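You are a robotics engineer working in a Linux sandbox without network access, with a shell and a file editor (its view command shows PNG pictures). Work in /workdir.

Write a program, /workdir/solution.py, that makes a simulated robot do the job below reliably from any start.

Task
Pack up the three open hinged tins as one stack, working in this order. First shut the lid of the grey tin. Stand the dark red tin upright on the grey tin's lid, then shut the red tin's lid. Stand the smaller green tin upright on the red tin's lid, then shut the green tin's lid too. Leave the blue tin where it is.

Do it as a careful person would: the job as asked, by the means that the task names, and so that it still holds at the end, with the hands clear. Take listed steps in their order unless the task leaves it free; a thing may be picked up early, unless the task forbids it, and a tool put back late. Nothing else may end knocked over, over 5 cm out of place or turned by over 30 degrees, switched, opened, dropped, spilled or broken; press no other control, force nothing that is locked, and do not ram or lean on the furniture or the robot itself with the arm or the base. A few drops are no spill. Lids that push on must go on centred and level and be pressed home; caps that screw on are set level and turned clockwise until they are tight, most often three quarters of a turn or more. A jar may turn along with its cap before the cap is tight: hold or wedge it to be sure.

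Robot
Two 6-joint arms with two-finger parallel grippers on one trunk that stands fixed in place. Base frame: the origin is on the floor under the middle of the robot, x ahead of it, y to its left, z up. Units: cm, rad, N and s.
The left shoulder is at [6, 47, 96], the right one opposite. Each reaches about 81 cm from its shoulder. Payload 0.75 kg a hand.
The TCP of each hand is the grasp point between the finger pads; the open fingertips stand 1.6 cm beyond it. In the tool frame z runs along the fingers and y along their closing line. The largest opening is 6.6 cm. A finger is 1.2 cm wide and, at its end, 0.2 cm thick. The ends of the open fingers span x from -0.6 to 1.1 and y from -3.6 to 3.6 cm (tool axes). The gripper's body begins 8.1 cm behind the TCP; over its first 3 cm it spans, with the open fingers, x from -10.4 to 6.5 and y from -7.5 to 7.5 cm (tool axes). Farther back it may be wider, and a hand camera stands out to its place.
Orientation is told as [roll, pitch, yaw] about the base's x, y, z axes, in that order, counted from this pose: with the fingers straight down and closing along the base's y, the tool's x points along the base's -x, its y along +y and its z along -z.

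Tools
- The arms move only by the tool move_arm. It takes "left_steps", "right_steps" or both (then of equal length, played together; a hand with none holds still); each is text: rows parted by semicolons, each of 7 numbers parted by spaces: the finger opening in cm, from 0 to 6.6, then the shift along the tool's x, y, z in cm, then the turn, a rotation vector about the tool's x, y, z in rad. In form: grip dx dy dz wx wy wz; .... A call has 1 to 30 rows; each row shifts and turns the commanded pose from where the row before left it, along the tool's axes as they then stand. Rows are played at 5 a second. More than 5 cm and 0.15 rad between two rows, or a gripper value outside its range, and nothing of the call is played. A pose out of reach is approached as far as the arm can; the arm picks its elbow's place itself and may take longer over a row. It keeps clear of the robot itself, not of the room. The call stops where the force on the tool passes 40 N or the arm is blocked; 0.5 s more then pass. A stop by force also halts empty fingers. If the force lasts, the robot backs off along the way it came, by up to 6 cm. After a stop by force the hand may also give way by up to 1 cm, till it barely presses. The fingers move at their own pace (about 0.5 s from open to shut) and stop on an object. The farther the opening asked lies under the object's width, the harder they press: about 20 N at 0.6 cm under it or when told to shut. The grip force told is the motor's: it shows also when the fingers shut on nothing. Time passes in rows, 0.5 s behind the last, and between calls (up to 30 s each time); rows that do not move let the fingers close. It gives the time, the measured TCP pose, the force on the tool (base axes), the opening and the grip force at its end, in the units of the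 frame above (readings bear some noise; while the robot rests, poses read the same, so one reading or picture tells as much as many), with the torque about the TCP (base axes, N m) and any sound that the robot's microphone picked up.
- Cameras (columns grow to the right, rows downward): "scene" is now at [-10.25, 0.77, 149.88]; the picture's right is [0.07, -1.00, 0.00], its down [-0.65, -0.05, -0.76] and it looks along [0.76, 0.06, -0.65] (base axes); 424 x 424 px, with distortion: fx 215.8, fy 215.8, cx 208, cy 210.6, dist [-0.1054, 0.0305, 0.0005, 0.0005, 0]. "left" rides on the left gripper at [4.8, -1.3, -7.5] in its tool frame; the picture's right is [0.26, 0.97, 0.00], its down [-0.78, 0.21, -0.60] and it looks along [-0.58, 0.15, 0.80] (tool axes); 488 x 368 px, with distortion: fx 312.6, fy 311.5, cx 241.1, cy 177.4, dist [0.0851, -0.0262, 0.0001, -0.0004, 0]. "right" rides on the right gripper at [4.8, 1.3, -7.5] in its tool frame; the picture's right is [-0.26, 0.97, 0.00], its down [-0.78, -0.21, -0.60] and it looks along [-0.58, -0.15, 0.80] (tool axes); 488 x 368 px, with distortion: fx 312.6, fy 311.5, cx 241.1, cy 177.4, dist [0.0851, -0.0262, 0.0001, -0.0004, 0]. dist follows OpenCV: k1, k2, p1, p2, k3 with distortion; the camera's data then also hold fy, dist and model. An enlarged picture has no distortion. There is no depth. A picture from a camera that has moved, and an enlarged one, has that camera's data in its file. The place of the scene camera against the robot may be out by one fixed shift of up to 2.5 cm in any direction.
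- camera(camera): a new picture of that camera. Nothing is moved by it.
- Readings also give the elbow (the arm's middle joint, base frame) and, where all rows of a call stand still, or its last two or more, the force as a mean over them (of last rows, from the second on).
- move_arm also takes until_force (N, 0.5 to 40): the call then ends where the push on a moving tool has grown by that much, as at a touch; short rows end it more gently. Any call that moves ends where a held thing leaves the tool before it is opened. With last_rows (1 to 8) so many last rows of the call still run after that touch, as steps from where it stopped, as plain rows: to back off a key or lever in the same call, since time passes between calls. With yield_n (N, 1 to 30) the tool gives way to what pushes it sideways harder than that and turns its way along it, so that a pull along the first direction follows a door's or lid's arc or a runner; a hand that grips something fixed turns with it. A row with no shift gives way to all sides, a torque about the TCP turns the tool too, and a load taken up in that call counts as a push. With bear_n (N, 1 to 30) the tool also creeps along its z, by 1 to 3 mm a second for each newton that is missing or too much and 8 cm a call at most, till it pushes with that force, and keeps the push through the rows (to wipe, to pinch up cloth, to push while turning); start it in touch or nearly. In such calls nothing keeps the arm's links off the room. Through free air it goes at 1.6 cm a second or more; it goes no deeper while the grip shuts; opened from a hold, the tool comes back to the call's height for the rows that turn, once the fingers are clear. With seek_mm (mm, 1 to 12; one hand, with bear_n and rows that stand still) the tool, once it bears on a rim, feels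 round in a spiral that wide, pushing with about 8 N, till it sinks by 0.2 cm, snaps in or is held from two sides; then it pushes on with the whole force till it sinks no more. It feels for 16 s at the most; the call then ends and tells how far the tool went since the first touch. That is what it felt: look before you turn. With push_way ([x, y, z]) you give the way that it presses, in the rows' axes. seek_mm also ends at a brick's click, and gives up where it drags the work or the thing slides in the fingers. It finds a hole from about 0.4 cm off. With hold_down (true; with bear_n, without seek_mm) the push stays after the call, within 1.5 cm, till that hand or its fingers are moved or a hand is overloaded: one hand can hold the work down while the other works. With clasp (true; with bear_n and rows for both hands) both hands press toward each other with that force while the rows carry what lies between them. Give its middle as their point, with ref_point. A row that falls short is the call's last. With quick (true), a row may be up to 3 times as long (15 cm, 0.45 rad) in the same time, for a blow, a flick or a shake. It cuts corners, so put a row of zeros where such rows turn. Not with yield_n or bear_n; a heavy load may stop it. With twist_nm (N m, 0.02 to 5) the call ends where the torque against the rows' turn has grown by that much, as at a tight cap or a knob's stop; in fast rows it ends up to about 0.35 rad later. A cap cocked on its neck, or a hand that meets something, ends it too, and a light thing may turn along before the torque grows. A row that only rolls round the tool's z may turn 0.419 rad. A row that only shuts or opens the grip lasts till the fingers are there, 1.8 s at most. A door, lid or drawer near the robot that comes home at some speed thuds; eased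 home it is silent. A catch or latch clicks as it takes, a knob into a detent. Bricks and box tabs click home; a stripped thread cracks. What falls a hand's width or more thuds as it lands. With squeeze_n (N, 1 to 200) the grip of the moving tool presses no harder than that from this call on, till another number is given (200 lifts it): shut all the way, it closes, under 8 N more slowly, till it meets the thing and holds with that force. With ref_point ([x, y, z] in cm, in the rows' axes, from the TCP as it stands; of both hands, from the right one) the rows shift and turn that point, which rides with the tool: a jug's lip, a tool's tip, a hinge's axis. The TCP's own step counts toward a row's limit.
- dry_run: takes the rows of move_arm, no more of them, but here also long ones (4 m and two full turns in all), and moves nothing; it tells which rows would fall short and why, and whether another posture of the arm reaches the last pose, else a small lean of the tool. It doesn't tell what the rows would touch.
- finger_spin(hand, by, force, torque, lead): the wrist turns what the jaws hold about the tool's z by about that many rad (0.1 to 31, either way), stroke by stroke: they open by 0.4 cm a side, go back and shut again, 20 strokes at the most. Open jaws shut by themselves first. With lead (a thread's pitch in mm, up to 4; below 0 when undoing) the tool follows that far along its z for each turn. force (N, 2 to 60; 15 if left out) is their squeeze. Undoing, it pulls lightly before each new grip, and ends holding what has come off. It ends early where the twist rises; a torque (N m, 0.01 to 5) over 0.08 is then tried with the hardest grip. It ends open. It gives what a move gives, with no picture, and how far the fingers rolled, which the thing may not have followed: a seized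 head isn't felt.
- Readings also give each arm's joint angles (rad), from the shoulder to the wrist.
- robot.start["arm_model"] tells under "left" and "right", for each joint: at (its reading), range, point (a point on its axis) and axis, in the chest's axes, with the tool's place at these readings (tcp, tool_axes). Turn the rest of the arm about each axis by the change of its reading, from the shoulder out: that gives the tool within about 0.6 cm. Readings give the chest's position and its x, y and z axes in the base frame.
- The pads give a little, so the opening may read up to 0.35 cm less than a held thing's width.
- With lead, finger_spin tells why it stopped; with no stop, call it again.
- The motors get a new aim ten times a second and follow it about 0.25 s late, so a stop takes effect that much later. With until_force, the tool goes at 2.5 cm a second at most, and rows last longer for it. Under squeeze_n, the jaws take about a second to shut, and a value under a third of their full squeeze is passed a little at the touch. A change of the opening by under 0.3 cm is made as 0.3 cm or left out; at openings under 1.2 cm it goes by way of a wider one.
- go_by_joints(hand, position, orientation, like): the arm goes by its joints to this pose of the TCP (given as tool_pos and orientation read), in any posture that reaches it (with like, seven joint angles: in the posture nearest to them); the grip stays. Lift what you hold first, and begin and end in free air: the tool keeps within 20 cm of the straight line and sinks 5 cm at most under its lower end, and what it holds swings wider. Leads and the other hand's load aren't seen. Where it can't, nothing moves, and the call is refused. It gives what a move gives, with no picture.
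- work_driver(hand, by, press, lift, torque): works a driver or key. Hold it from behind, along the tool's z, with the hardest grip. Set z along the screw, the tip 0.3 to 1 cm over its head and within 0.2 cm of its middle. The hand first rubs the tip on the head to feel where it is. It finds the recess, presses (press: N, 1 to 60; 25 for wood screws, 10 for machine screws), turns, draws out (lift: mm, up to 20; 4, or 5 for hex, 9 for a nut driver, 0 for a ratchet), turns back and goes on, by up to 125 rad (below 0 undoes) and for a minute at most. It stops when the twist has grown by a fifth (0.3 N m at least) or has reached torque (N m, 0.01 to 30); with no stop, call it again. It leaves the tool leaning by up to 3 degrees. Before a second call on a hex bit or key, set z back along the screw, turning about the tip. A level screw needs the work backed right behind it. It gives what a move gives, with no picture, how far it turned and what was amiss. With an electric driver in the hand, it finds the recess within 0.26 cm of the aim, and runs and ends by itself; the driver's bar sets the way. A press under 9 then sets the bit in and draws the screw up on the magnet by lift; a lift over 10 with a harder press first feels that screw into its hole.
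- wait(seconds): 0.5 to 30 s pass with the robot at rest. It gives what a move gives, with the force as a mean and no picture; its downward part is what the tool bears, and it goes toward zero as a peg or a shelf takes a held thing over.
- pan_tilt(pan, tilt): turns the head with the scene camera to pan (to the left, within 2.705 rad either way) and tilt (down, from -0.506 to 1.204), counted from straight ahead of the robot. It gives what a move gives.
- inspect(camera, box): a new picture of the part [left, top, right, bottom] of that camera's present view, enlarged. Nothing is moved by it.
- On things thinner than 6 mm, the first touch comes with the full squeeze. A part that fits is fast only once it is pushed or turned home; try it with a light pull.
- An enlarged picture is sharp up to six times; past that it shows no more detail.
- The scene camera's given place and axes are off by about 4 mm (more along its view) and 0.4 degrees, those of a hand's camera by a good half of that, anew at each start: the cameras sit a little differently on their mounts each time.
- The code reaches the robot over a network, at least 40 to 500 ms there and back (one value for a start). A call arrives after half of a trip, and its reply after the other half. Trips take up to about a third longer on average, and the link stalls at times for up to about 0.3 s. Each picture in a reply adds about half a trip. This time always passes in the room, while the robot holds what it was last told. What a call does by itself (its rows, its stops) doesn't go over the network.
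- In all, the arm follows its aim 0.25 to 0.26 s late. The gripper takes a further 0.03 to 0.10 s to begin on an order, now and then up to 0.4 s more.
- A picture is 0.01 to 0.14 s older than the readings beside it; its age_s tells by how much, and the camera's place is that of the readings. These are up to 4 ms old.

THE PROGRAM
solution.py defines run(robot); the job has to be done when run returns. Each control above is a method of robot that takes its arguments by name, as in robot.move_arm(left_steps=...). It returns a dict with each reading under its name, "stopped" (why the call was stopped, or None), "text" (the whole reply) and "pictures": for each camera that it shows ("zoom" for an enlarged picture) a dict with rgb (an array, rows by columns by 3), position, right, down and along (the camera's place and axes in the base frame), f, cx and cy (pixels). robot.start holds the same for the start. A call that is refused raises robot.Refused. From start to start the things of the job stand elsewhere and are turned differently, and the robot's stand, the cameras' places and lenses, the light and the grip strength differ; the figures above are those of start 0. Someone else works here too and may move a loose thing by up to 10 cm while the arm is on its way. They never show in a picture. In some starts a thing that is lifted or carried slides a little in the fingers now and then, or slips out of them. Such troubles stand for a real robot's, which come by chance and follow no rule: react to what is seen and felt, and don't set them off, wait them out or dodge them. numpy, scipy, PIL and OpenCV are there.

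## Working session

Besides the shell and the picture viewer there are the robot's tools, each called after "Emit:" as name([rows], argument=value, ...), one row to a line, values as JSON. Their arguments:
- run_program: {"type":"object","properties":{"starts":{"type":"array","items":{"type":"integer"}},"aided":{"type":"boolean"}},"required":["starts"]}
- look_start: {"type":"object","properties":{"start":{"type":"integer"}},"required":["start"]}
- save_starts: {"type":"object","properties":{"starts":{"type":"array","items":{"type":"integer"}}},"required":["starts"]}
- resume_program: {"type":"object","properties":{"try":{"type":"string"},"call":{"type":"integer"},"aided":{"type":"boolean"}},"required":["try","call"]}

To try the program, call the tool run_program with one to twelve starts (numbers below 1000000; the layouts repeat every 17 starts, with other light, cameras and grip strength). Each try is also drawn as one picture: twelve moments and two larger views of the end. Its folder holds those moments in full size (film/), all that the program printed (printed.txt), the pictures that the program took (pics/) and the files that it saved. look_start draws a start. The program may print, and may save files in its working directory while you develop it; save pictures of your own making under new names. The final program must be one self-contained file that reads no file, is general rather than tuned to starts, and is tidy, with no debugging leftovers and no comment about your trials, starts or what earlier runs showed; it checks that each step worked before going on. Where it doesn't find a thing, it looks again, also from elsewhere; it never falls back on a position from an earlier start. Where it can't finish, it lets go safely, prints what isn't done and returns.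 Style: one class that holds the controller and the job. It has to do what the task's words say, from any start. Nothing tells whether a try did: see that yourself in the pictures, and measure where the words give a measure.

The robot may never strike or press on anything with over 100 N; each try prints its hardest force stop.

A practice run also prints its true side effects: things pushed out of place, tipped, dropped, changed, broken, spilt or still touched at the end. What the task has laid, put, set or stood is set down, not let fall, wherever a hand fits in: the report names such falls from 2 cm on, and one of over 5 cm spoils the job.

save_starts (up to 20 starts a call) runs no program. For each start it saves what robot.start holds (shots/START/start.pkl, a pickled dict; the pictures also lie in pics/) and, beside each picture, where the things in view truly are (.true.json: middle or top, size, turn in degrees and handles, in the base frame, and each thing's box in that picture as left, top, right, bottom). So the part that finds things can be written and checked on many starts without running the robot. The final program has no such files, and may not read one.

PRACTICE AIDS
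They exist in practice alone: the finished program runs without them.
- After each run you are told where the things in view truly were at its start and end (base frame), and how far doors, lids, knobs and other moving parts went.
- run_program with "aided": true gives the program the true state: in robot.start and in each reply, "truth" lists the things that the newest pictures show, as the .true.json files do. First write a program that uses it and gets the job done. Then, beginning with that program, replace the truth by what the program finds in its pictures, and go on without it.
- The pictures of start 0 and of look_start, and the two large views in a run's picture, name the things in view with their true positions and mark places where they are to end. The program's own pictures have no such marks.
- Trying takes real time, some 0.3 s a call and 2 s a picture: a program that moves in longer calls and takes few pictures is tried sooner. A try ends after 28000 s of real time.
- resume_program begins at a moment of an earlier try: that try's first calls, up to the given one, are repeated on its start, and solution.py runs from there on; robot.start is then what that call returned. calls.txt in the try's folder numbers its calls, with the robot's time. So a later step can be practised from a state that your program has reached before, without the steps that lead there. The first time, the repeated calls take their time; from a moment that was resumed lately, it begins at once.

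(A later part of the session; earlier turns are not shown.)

Emit:
run_program(starts=[54,56], aided=true)

```text
start 54: the program ran to its end; ended at 411 s after 304 calls; force stops 0; side effects: none; picture: runs/028_start54/film.png
truly, at the start (base frame, cm): pocket change tin lid middle [41.7, 10.0, 101.4], turned to 108.0 degrees (shut 0.0, open 108.0); mending tin middle [46.0, 28.0, 94.2], turned 90.0 degrees; mending tin lid middle [39.7, 28.0, 101.4], turned to 108.0 degrees (shut 0.0, open 108.0); plant label tin middle [49.5, -10.8, 94.7], turned 14.0 degrees; plant label tin lid middle [48.2, -5.3, 101.9], turned to 108.0 degrees (shut 0.0, open 108.0); thread spool middle [47.3, 23.1, 93.6], turned 97.0 degrees
truly, at the end (base frame, cm): pocket change tin lid middle [48.2, 9.4, 97.3], turned to -0.0 degrees (shut 0.0, open 108.0); mending tin middle [47.9, 9.6, 100.5], turned 90.0 degrees; mending tin lid middle [48.0, 9.6, 103.6], turned to -0.0 degrees (shut 0.0, open 108.0); plant label tin middle [47.8, 9.7, 107.3], turned 90.0 degrees; plant label tin lid middle [48.0, 9.7, 110.9], turned to -0.0 degrees (shut 0.0, open 108.0); thread spool middle [50.6, 15.0, 99.9], turned 74.0 degrees
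truly, parts that move: pocket change tin lid turns from 0 (shut) to 108 (open) degrees: 108 at the start, -0 to 108 on the way, -0 at the end; mending tin lid turns from 0 (shut) to 108 (open) degrees: 108 at the start, -0 to 108 on the way, -0 at the end; plant label tin lid turns from 0 (shut) to 108 (open) degrees: 108 at the start, -0 to 108 on the way, -0 at the end; flower bulb tin lid turns from 0 (shut) to 108 (open) degrees: -0 at the start, -0 to -0 on the way, -0 at the end; food box cabinet drawer slides from 0 (shut) to 392 (open) mm: 0 at the start, 0 to 0 on the way, 0 at the end; pan cabinet drawer slides from 0 (shut) to 392 (open) mm: 0 at the start, 0 to 0 on the way, 0 at the end
Setback: the held thing left the tool
Setback: the fingers missed the red tin
The three tins are stacked and shut.

start 56: the program ran to its end; ended at 214 s after 244 calls; force stops 0; side effects: mending tin tipped; thread spool tipped; thread spool tipped; mending tin is still touched; mending tin was dropped, not set down; mending tin was let fall 10 cm into its place; picture: runs/028_start56/film.png
truly, at the start (base frame, cm): pocket change tin lid middle [32.1, 5.0, 101.4], turned to 108.0 degrees (shut 0.0, open 108.0); mending tin middle [36.4, 23.0, 94.2], turned 90.0 degrees; mending tin lid middle [30.1, 23.0, 101.4], turned to 108.0 degrees (shut 0.0, open 108.0); plant label tin middle [40.3, -14.2, 94.7], turned -10.0 degrees; plant label tin lid middle [41.3, -8.7, 101.9], turned to 108.0 degrees (shut 0.0, open 108.0); thread spool middle [37.7, 18.1, 93.6], turned 97.0 degrees; thread spool middle [37.7, 22.4, 93.6], turned 83.0 degrees; pocket change tin middle [38.4, 5.0, 94.2], turned 90.0 degrees; brass token middle [40.3, 8.2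, 92.0], turned 86.0 degrees; brass token middle [40.2, 4.1, 92.0], turned 93.0 degrees; brass token middle [40.0, 0.4, 92.0], turned 90.0 degrees; plant label middle [39.8, -16.4, 92.0], turned -10.0 degrees; plant label middle [40.1, -14.5, 92.0], turned -9.0 degrees; flower bulb tin lid middle [60.6, 5.0, 98.4], turned to -0.0 degrees (shut 0.0, open 108.0); plant label middle [40.4, -12.5, 92.0], turned -10.0 degrees
truly, at the end (base frame, cm): pocket change tin lid middle [38.6, 5.0, 97.4], turned to -0.0 degrees (shut 0.0, open 108.0); mending tin middle [23.1, 20.7, 89.9], turned 43.0 degrees; mending tin lid middle [15.5, 26.2, 91.7], turned to 108.0 degrees (shut 0.0, open 108.0); plant label tin middle [40.3, -14.2, 94.7], turned -10.0 degrees; plant label tin lid middle [41.3, -8.7, 101.9], turned to 108.0 degrees (shut 0.0, open 108.0); thread spool middle [21.8, 21.8, 86.4], turned 103.0 degrees; plant label middle [39.8, -16.4, 92.0], turned -10.0 degrees; plant label middle [40.1, -14.5, 92.0], turned -9.0 degrees; thread spool middle [19.8, 19.3, 85.1], turned 70.0 degrees; plant label middle [40.4, -12.5, 92.0], turned -10.0 degrees
truly, parts that move: pocket change tin lid turns from 0 (shut) to 108 (open) degrees: 108 at the start, -0 to 108 on the way, -0 at the end; mending tin lid turns from 0 (shut) to 108 (open) degrees: 108 at the start, 106.7 to 108 on the way, 108 at the end; plant label tin lid turns from 0 (shut) to 108 (open) degrees: 108 at the start, 108 to 108 on the way, 108 at the end; flower bulb tin lid turns from 0 (shut) to 108 (open) degrees: -0 at the start, -0 to -0 on the way, -0 at the end; pan cabinet drawer slides from 0 (shut) to 392 (open) mm: 0 at the start, 0 to 0 on the way, 0 at the end
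Setback: the held thing left the tool
Setback: the red tin has moved
Setback: the red tin cannot be found
Setback: the red tin cannot be found
Setback: the red tin cannot be found
Setback: the fingers missed the red tin
Setback: the red tin cannot be found
Setback: the red tin cannot be found
Setback: the red tin cannot be found
Not done: stand the red tin on the grey one; shut the red tin; stand the green tin on the red one; shut the green tin
```

```bash
cd /workdir && sed -e 's/  */ /g' runs/028_start56/log.txt | awk '/INJECT/{f=1} f{print}' | grep -v "blue\|green\|track.*grey\|stopover\|follow\|move_tin" | head -24 | cut -c1-170; echo; sed -e 's/  */ /g' runs/028_start54/log.txt | awk '/INJECT/{f=1} f{print} /missed/{exit}' | grep -v "blue\|green\|track.*grey\|stopover\|follow\|move_tin\| mv " | cut -c1-170
```

```text
 83.7 !! INJECT drop red [ 30.8 23.55 113.49] TRUE [36.3, 21.9] foot 101.35 yaw 90.0 tilt 1 lid 108.0
 87.5 ~ heard: thud
 87.5 !! stack RuntimeError('the held thing left the tool')
 87.5 release TRUE [23.1, 20.7] foot 87.15 yaw 43.0 tilt 55 lid 108.0
 90.6 mv l [ 30.82 23.53 117.02] err [-0.1 -0.03 0.08] 0.5 F 15 str 0.00
 92.0 mv l [ 29.58 25.83 120.68] err [ 0.25 -0.33 -0.63] 1.0 F 9 str 0.00
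 95.9 mv l [ 28.68 48.11 118.71] err [-0.28 0.13 0.33] 1.9 F 15 str 0.76
 97.3 track#39 False red [ 37.54 23.39 101.72] yaw 90.0 tilt 1.4 lid 107.9 ag 0.00 TRUE [23.1, 20.7] foot 87.15 yaw 43.0 tilt 55 lid 108.0 
 100.7 search#46 red [16.95 22.59 91.61] yaw -47.2 tilt 0.0 lid 72.2 ag 0.71 TRUE [23.1, 20.7] foot 87.15 yaw 43.0 tilt 55 lid 108.0 
 100.7 STACK red grey call 95
 100.7 MOVE red left [ 7.35 -1.3 5.3 ] z [ 0. 0.5 -0.87] x [-0. 0.87 0.5 ] 3.0
 113.3 mv l [ 17.4 23.4 111.22] err [ 0.13 0.35 -0.24] 0.8 F 10 str 0.00
 113.3 moved?#49 True red [16.95 22.59 91.61] yaw -47.2 tilt 0.0 lid 72.2 ag 0.67 TRUE [23.1, 20.7] foot 87.15 yaw 43.0 tilt 55 lid 108.0 
 113.3 !! stack RuntimeError('the red tin has moved')
 118.4 mv l [ 28.68 48.11 118.71] err [ 0.04 -0.34 -0.08] 1.2 F 16 str 0.76
 118.4 track#51 False red [16.95 22.59 91.61] yaw -47.2 tilt 0.0 lid 72.2 ag 0.68 TRUE [23.1, 20.7] foot 87.15 yaw 43.0 tilt 55 lid 108.0 
 126.8 !! search RuntimeError('the red tin cannot be found')
 126.8 track#68 False red [16.95 22.59 91.61] yaw -47.2 tilt 0.0 lid 72.2 ag 0.47 TRUE [23.1, 20.7] foot 87.15 yaw 43.0 tilt 55 lid 108.0 
 136.7 !! search RuntimeError('the red tin cannot be found')
 136.7 track#85 False red [16.95 22.59 91.61] yaw -47.2 tilt 0.0 lid 72.2 ag 0.47 TRUE [23.1, 20.7] foot 87.15 yaw 43.0 tilt 55 lid 108.0 
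 146.5 !! search RuntimeError('the red tin cannot be found')
 146.5 track#102 False red [16.95 22.59 91.61] yaw -47.2 tilt 0.0 lid 72.2 ag 0.47 TRUE [23.1, 20.7] foot 87.15 yaw 43.0 tilt 55 lid 108.0 
 146.5 search#105 red [16.78 21.93 91.61] yaw -45.0 tilt 0.0 lid 71.0 ag 0.70 TRUE [23.1, 20.7] foot 87.15 yaw 43.0 tilt 55 lid 108.0 
 146.5 STACK red grey call 165

 98.6 !! INJECT drop red [ 39.09 22.87 112.85] TRUE [46.7, 22.5] foot 101.45 yaw 90.0 tilt 1 lid 108.0
 102.1 !! stack RuntimeError('the held thing left the tool')
 102.1 release TRUE [43.0, 25.2] foot 94.65 yaw 128.0 tilt 25 lid 91.2
 114.2 track#39 False red [ 45.7 27.48 100.67] yaw 89.8 tilt 1.4 lid 107.8 ag 0.00 TRUE [42.6, 25.2] foot 94.65 yaw 128.0 tilt 28 lid 89.9 
 123.1 search#50 red [43.78 28.23 91.06] yaw 154.3 tilt 0.0 lid 36.6 ag 0.72 TRUE [42.6, 25.2] foot 94.65 yaw 128.0 tilt 28 lid 89.9 
 123.1 STACK red grey call 100
 123.1 MOVE red left [ 7.35 -0.3 5.3 ] z [ 0. 0.77 -0.64] x [-0. 0.64 0.77] 3.0
 130.2 moved?#53 False red [43.78 28.23 91.06] yaw 154.3 tilt 0.0 lid 36.6 ag 0.70 TRUE [42.6, 25.2] foot 94.65 yaw 128.0 tilt 28 lid 89.9 
 133.0 locate#54 left True [-0.45 0.6 -0.28] [-0.68 -0.03 -1.15]
 135.3 moved?#55 False red [43.78 28.23 91.06] yaw 154.3 tilt 0.0 lid 36.6 ag 0.72 TRUE [42.6, 25.2] foot 94.65 yaw 128.0 tilt 28 lid 89.9 
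 138.4 moved?#56 False red [43.78 28.23 91.06] yaw 154.3 tilt 0.0 lid 36.6 ag 0.70 TRUE [42.6, 25.2] foot 94.65 yaw 128.0 tilt 28 lid 89.9 
 144.1 jaws l 0.0 0.0 26.0
```

```bash
cd /workdir && cat build.sh && ./build.sh dev && wc -l src/*.py solution.py && cat src/00_head.py src/10_arm.py
```

```text
#!/bin/bash
cd /workdir; cat src/[0-9]*.py > dev/lib.py
if [ "$1" = dev ]; then cat dev/lib.py dev/hooks.py > solution.py; else cp dev/lib.py solution.py; fi
python3 -m py_compile solution.py && wc -l solution.py
1318 solution.py
   157 src/00_head.py
   207 src/10_arm.py
   174 src/20_vision.py
   295 src/30_look.py
   195 src/40_plan.py
   231 src/50_job.py
  1318 solution.py
  2577 total
"""Stack three hinged tins and shut their lids.

The tins are found by fitting a box-and-lid model to camera pictures. They are too wide for the
jaws, so they are carried open, pinched by the lid or a wall, and shut with the fingertips.
Units are cm and rad. A tin's frame has its origin in the middle of its foot, x along the hinge,
y toward the hinge and z up.
"""
import itertools
from collections import namedtuple

import cv2
import numpy as np
from scipy.ndimage import binary_fill_holes
from scipy.spatial.transform import Rotation

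Tin = namedtuple("Tin", "name pos rot lid")
Box = namedtuple("Box", "centre rot half")
Pose = namedtuple("Pose", "pos rot")
Grip = namedtuple("Grip", "hand hold opening cost")

SIZES = {"grey": (15.0, 9.0, 5.5), "red": (15.0, 9.0, 5.5),
         "green": (11.5, 8.0, 6.5), "blue": (11.5, 8.0, 6.5)}
WALL = 0.3
LID_GAP, LID_THICK, LID_OVERHANG = 0.15, 0.62, 0.15
TAB_HALF = (1.55, 0.75, 0.3)
LID_OPEN = np.radians(108)
LID_SHUT = np.radians(7)
USUAL_WORKTOP = 90.0
# The share of a tin's outline that a picture must bear out; grey and blue stand out less from their surroundings.
SEEN = {"red": 0.7, "green": 0.7, "grey": 0.55, "blue": 0.55}
AHEAD = (0.0, 0.75)

WIDE_OPEN = 6.6
STANDOFF = 7.0
HOVER = 2.8
# The way of the fingertips in shutting a lid: its angle in degrees, how far beyond its edge, how far off it.
# A light tin slides unless the first part is pushed by the tab, where the lever is longest.
PUSH = ((108, 0.9, 3.5), (108, 0.9, 1.3), (95, 0.7, 0.0), (82, 0.6, 0.0), (82, 0.4, 1.6), (82, -1.6, 1.4),
        (70, -1.6, 0.0), (55, -1.7, 0.0), (40, -2.3, 0.0), (25, -2.9, 0.0), (12, -3.4, 0.1), (0, -3.8, 0.3))
AWKWARD = 5.0
SQUARE, ANY_SWING = (0, 180), range(0, 360, 15)

X, Y, Z = np.eye(3)
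CORNERS = np.array(list(itertools.product((-1, 1), repeat=3)), float)
DOWN = np.diag([-1.0, 1.0, -1.0])
HANDS = ("left", "right")
OFF_CENTRE = 2.5


def turn(vector):
    return Rotation.from_rotvec(vector).as_matrix()


def turn_vector(rot):
    return Rotation.from_matrix(rot).as_rotvec()


def unit(vector):
    return vector / np.linalg.norm(vector, axis=-1, keepdims=True)


def wrap(angle):
    return (angle + np.pi) % (2 * np.pi) - np.pi


def yaw_of(rot):
    return np.arctan2(rot[1, 0], rot[0, 0])


def tilt_of(rot):
    return np.arccos(np.clip(rot[2, 2], -1, 1))


def chain(first, second):
    """A pose given in the frame of another, as seen from outside. Both may be stacks of poses."""
    return Pose(first.pos + (first.rot @ second.pos[..., None])[..., 0], first.rot @ second.rot)


def inverse(pose):
    rot = np.swapaxes(pose.rot, -1, -2)
    return Pose(-(rot @ pose.pos[..., None])[..., 0], rot)


def stacked(poses):
    return Pose(np.array([pose.pos for pose in poses]), np.array([pose.rot for pose in poses]))


def backed_off(pose, distance):
    return Pose(pose.pos - distance * pose.rot[..., 2], pose.rot)


def raised(pose, height):
    return pose._replace(pos=pose.pos + height * Z)


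def corners_of(box):
    return box.centre + (CORNERS * box.half) @ box.rot.T


def hinge_of(tin):
    """The lid's frame: on the hinge, with -y along the lid and z out of its top."""
    _, width, height = SIZES[tin.name]
    return Pose(tin.pos + tin.rot @ (0, width / 2, height + LID_GAP), tin.rot @ turn(-tin.lid * X))


def parts_of(tin):
    """A tin's body, lid and tab as boxes."""
    length, width, height = SIZES[tin.name]
    at, rot = hinge_of(tin)
    return [Box(tin.pos + tin.rot[:, 2] * height / 2, tin.rot, np.array([length, width, height]) / 2),
            Box(at + rot @ (0, -width / 2, LID_THICK / 2), rot,
                np.array([length + 2 * LID_OVERHANG, width, LID_THICK]) / 2),
            Box(at + rot @ (0, -width - TAB_HALF[1], LID_THICK / 2), rot, np.array(TAB_HALF))]


def hollow_parts_of(tin):
    """A tin's floor, walls, lid and tab as boxes."""
    body, lid, tab = parts_of(tin)
    plates = []
    for side in (-Z, X, -X, Y, -Y):
        plates.append(Box(body.centre + body.rot @ (side * (body.half - WALL / 2)), body.rot,
                          np.where(side == 0, body.half, WALL / 2)))
    return plates + [lid, tab]


def top_of(tin):
    """The height of a shut tin's lid."""
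    return tin.pos[2] + SIZES[tin.name][2] + LID_GAP + LID_THICK


def clearance(centres, radii, boxes):
    """The least gap between a set of spheres and the boxes, for each set in a stack."""
    least = np.full(centres.shape[:-2], np.inf)
    for box in boxes:
        outside = np.maximum(np.abs((centres - box.centre) @ box.rot) - box.half, 0)
        least = np.minimum(least, (np.linalg.norm(outside, axis=-1) - radii).min(-1))
    return least


def project(picture, points):
    """Pixels and depths of points in a picture without distortion."""
    ray = np.asarray(points) - picture["position"]
    depth = np.maximum(ray @ picture["along"], 0.5)
    plane = np.stack([ray @ picture["right"], ray @ picture["down"]], -1) / depth[..., None]
    return picture["f"] * plane + (picture["cx"], picture["cy"]), depth


def ray_entry(eye, points, box, margin):
    """Where the rays from the eye to the points enter a box (1 is at the point, inf is a miss)."""
    start = (eye - box.centre) @ box.rot
    step = (points - eye) @ box.rot
    step = np.where(np.abs(step) < 1e-9, 1e-9, step)
    one, other = (-box.half - margin - start) / step, (box.half + margin - start) / step
    enter, leave = np.minimum(one, other).max(1), np.maximum(one, other).min(1)
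    return np.where((enter < leave) & (leave > 0), enter, np.inf)


class TinStacker:
    """The controller and the job.

    Everything is planned in the frame in which the scene camera sees the room. For each hand a
    shift and a twist, measured with its own camera, lead from its readings into that frame.
    A step that goes wrong raises RuntimeError; the job then looks afresh and goes on from there.
    """

    def __init__(self, robot):
        self.robot = robot
        self.state = dict(robot.start)
        self.lenses = robot.start["pictures"]
        self.links = {}
        for hand in HANDS:
            model = robot.start["arm_model"][hand]
            joints = np.array([model["point"][1], model["point"][3], model["point"][5], model["tcp"]])
            self.links[hand] = (joints[0] + self.state["chest position"],
                                *np.linalg.norm(np.diff(joints, axis=0), axis=1))
        self.opening = dict.fromkeys(HANDS, WIDE_OPEN)
        self.shift = {hand: np.zeros(3) for hand in HANDS}
        self.twist = {hand: np.eye(3) for hand in HANDS}
        self.shifts_seen = {hand: [] for hand in HANDS}
        self.tins = {}
        self.worktop = None
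        self.worktop_hue = None
        self.worktop_points = np.zeros((0, 2))
        self.landmarks = None
        self.head = None
        self.held = None
        self.last_alarm = np.zeros(3)
        self.nudges_left = 4

    # ----- the arms' geometry -----

    def joints_for(self, hand, pose):
        """Waist, upper arm and forearm angles and the wrist's roll, bend and spin for a stack of poses."""
        shoulder, upper, fore, tool = self.links[hand]
        rot = self.twist[hand].T @ pose.rot
        wrist = pose.pos - self.shift[hand] - tool * rot[..., 2] - shoulder
        far = np.linalg.norm(wrist, axis=-1)
        waist, lean = np.arctan2(wrist[..., 1], wrist[..., 0]), np.arccos(wrist[..., 2] / far)
        upper_lean = lean - np.arccos(np.clip((upper ** 2 + far ** 2 - fore ** 2) / (2 * upper * far), -1, 1))
        fore_lean = lean + np.arccos(np.clip((fore ** 2 + far ** 2 - upper ** 2) / (2 * fore * far), -1, 1))
        local = turn(-fore_lean[..., None] * Y) @ turn(-waist[..., None] * Z) @ rot
        return np.stack([waist, upper_lean, fore_lean, np.arctan2(local[..., 1, 2], local[..., 0, 2]),
                         np.arccos(np.clip(local[..., 2, 2], -1, 1)),
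                         np.arctan2(local[..., 2, 1], -local[..., 2, 0])], -1)

    def arm_at(self, hand, joints):
        """The elbow, the wrist and the tool's pose for a stack of joint angles."""
        shoulder, upper, fore, tool = self.links[hand]
        waist, upper_lean, fore_lean, roll, bend, spin = np.moveaxis(joints[..., None], -2, 0)
        forearm = turn(waist * Z) @ turn(fore_lean * Y)
        elbow = shoulder + self.shift[hand] + upper * (turn(waist * Z) @ turn(upper_lean * Y))[..., 2]
        wrist = elbow + fore * forearm[..., 2]
        rot = forearm @ turn(roll * Z) @ turn(bend * Y) @ turn(spin * Z)
        return elbow, wrist, Pose(wrist + tool * rot[..., 2], self.twist[hand] @ rot)

    def strain(self, hand, pose):
        """How near the arm is to a limit or a singular posture: 0 is at ease, 1 is as far as plans go."""
        _, upper, fore, roll, bend, spin = np.moveaxis(self.joints_for(hand, pose), -1, 0)
        return np.maximum.reduce([(1.15 - fore + upper) / 0.5, (fore - upper - 2.2) / 0.4, (upper - 1.1) / 0.2,
                                  (bend - 1.75) / 0.3, (0.7 - bend) / 0.35, (np.abs(roll) - 1.5) / 0.6,
                                  (np.abs(spin) - 2.2) / 0.55, np.zeros_like(bend)])

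    @staticmethod
    def tool_spheres(opening):
        """Spheres that fill the fingers (the first twelve) and the gripper, in the tool's frame."""
        spheres = [(0.2, side * (opening / 2 + radius - 0.2), z, radius)
                   for z, radius in ((1.0, 0.6), (-0.4, 0.8), (-1.9, 1.0), (-3.4, 1.3), (-5.0, 1.6), (-6.8, 1.9))
                   for side in (-1, 1)]
        spheres += [(x, y, -10.0, 2.0) for x in (-2.5, 0, 2.5) for y in (-5.8, -2.9, 0, 2.9, 5.8)]
        spheres += [(4.9, y, -8.8, 2.0) for y in (-1.3, 1.3)]
        spheres += [(x, y, z, 2.2) for x in (-5.5, -8.4) for y in (-2, 2) for z in (-10.3, -13.5)]
        spheres += [(0, 0, z, 3.8) for z in (-13.5, -17, -20)]
        spheres = np.array(spheres)
        return spheres[:, :3], spheres[:, 3]

    def arm_spheres(self, hand, pose, opening):
        """Spheres that fill the tool and the forearm, for a stack of poses."""
        elbow, wrist, _ = self.arm_at(hand, self.joints_for(hand, pose))
        centres, radii = self.tool_spheres(opening)
        tool = pose.pos[..., None, :] + centres @ np.swapaxes(pose.rot, -1, -2)
        forearm = elbow[..., None, :] + np.linspace(0, 0.9, 8)[:, None] * (wrist - elbow)[..., None, :]
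        return np.concatenate([tool, forearm], -2), np.r_[radii, np.full(8, 3.6)]

    def parts_but(self, name=None):
        return [box for tin in self.tins.values() if tin.name != name for box in parts_of(tin)]

    def obstacles(self, hand, but=None):
        """The worktop, the other hand and the tins as boxes."""
        other = self.hand_pose(HANDS[hand == "left"])
        return [Box((self.worktop - 10) * Z, np.eye(3), np.array([200.0, 200.0, 10.0])),
                Box(backed_off(other, 11).pos, other.rot, np.array([10.0, 8.0, 13.0]))] + self.parts_but(but)

    # ----- moving -----

    def call(self, control, **arguments):
        reply = getattr(self.robot, control)(**arguments)
        self.state.update(reply)
        return reply

    def reading(self, hand):
        rot = Rotation.from_euler("xyz", self.state[hand + "_orientation"]).as_matrix() @ DOWN
        return Pose(np.array(self.state[hand + "_tool_pos"], float), rot)

    def hand_pose(self, hand):
        pos, rot = self.reading(hand)
        return Pose(pos + self.shift[hand], self.twist[hand] @ rot)

    def play(self, hand, rows, **options):
        for first in range(0, len(rows), 30):
            text = "; ".join(" ".join(f"{value:.4f}" for value in (self.opening[hand], *row))
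                             for row in rows[first:first + 30])
            stopped = self.call("move_arm", **{hand + "_steps": text}, **options)["stopped"]
            if stopped:
                raise RuntimeError(f"the {hand} arm was stopped: {stopped}")

    def follow(self, hand, poses, pace):
        """Go through the poses at so many cm a row, easing in and out."""
        path = stacked([self.hand_pose(hand), *poses])
        shifts = np.diff(path.pos, axis=0)
        turns = turn_vector(path.rot[1:] @ np.swapaxes(path.rot[:-1], 1, 2))
        costs = np.maximum(np.linalg.norm(shifts, axis=1) / pace,
                           np.linalg.norm(turns, axis=1) / min(0.12, 0.06 * pace)) + 1e-6
        marks = np.r_[0, np.cumsum(costs)]
        count = int(np.ceil(marks[-1])) + (marks[-1] > 1)
        speeds = np.minimum(1, 0.5 * np.minimum(np.arange(1, count + 1), np.arange(count, 0, -1)))
        rows, last = [], Pose(path.pos[0], path.rot[0])
        for mark in np.cumsum(speeds) / speeds.sum() * marks[-1]:
            leg = min(np.searchsorted(marks, mark, "right") - 1, len(costs) - 1)
            share = (mark - marks[leg]) / costs[leg]
            pose = Pose(path.pos[leg] + share * shifts[leg], turn(share * turns[leg]) @ path.rot[leg])
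            rot = self.twist[hand].T @ last.rot
            rows.append([*(rot.T @ (pose.pos - last.pos)), *turn_vector(last.rot.T @ pose.rot)])
            last = pose
        self.play(hand, rows)

    def settle(self, hand, pose, within=0.25, pace=1.0):
        """Go to a pose nearby and take up what the soft joints lag behind."""
        for _ in range(3):
            now = self.hand_pose(hand)
            if (np.linalg.norm(now.pos - pose.pos) < within
                    and np.linalg.norm(turn_vector(now.rot.T @ pose.rot)) < 0.08 * within):
                return
            self.follow(hand, [pose], pace)

    def glide(self, hand, way):
        """Go along a way in short legs, without sinking below it.

        The soft arm sags as its joints change direction, most of all in setting out; each leg begins by making that good.
        """
        marks = [0, *range(1, len(way) - 1, 3), len(way) - 1]
        for first, last in zip(marks, marks[1:]):
            now = self.hand_pose(hand)
            sag = way[first].pos[2] - now.pos[2]
            leg = [raised(pose, np.clip(-sag, 0, 1.5)) for pose in way[first + 1:last + 1]]
            self.follow(hand, [raised(now, max(sag, 0)), *leg], 1.8)

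    def set_jaws(self, hand, opening):
        if opening != self.opening[hand]:
            self.opening[hand] = opening
            self.play(hand, [np.zeros(6)] * 3)

    def route(self, hand, goal):
        """Poses along a way to the goal, straight in the joints or by one detour, that keeps off the tins; or None."""
        first, last = self.joints_for(hand, self.hand_pose(hand)), self.joints_for(hand, goal)
        detours = [(first + last) / 2]
        for back, share in itertools.product((0.15, 0.3, 0.5), (0.5, 0.8, 0.2, 1.0, 0.0)):
            detours.append(first + share * (last - first) - (0, back, back / 2, 0, 0, 0))
        ways = []
        for detour in detours:
            way = self.arm_at(hand, np.r_[np.linspace(first, detour, 16), np.linspace(detour, last, 16)])[2]
            gaps = clearance(*self.arm_spheres(hand, way, self.opening[hand]), self.obstacles(hand))
            gone = np.r_[0, np.cumsum(np.linalg.norm(np.diff(way.pos, axis=0), axis=1))]
            wanted = np.minimum.reduce([np.full(32, 4.0), gaps[0] + 0.2 * gone, gaps[-1] + 0.2 * (gone[-1] - gone)])
            ways.append((min(np.min(gaps - wanted), -0.1), -len(ways), gaps.min() - min(gaps[0], gaps[-1], 1.5), way))
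        _, _, spare, way = max(ways, key=lambda entry: entry[:2])
        return [Pose(*pose) for pose in zip(*way)][1:] if spare > -0.3 else None

    def travel(self, hand, goal, watching=None):
        """Go to a pose; before coming close to a watched tin, make sure that it still stands where it did."""
        way = self.route(hand, goal)
        if way is None:
            raise RuntimeError(f"there is no free way for the {hand} arm")
        far = [pose for pose in way if watching and np.linalg.norm(pose.pos - goal.pos) > 12]
        if far:
            self.follow(hand, way[:len(far)], 3.5)
            self.expect_in_place(watching)
        self.follow(hand, way[len(far):], 3.5)

    def park(self, hand):
        """Bring a hand out of the camera's way, in front of its shoulder."""
        self.twist[hand] = np.eye(3)
        shifts = self.shifts_seen[hand] or self.shifts_seen[HANDS[hand == "left"]]
        if shifts:
            self.shift[hand] = np.median(shifts, axis=0)
        home = Pose(self.links[hand][0] + self.shift[hand] + (22, 0, 22), DOWN)
        if np.linalg.norm(self.hand_pose(hand).pos - home.pos) > 5:
            if self.worktop is None:
                self.follow(hand, [home], 3.5)
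            else:
                if not self.route(hand, home):
                    self.withdraw(hand)
                self.travel(hand, home)
        self.set_jaws(hand, WIDE_OPEN)
```

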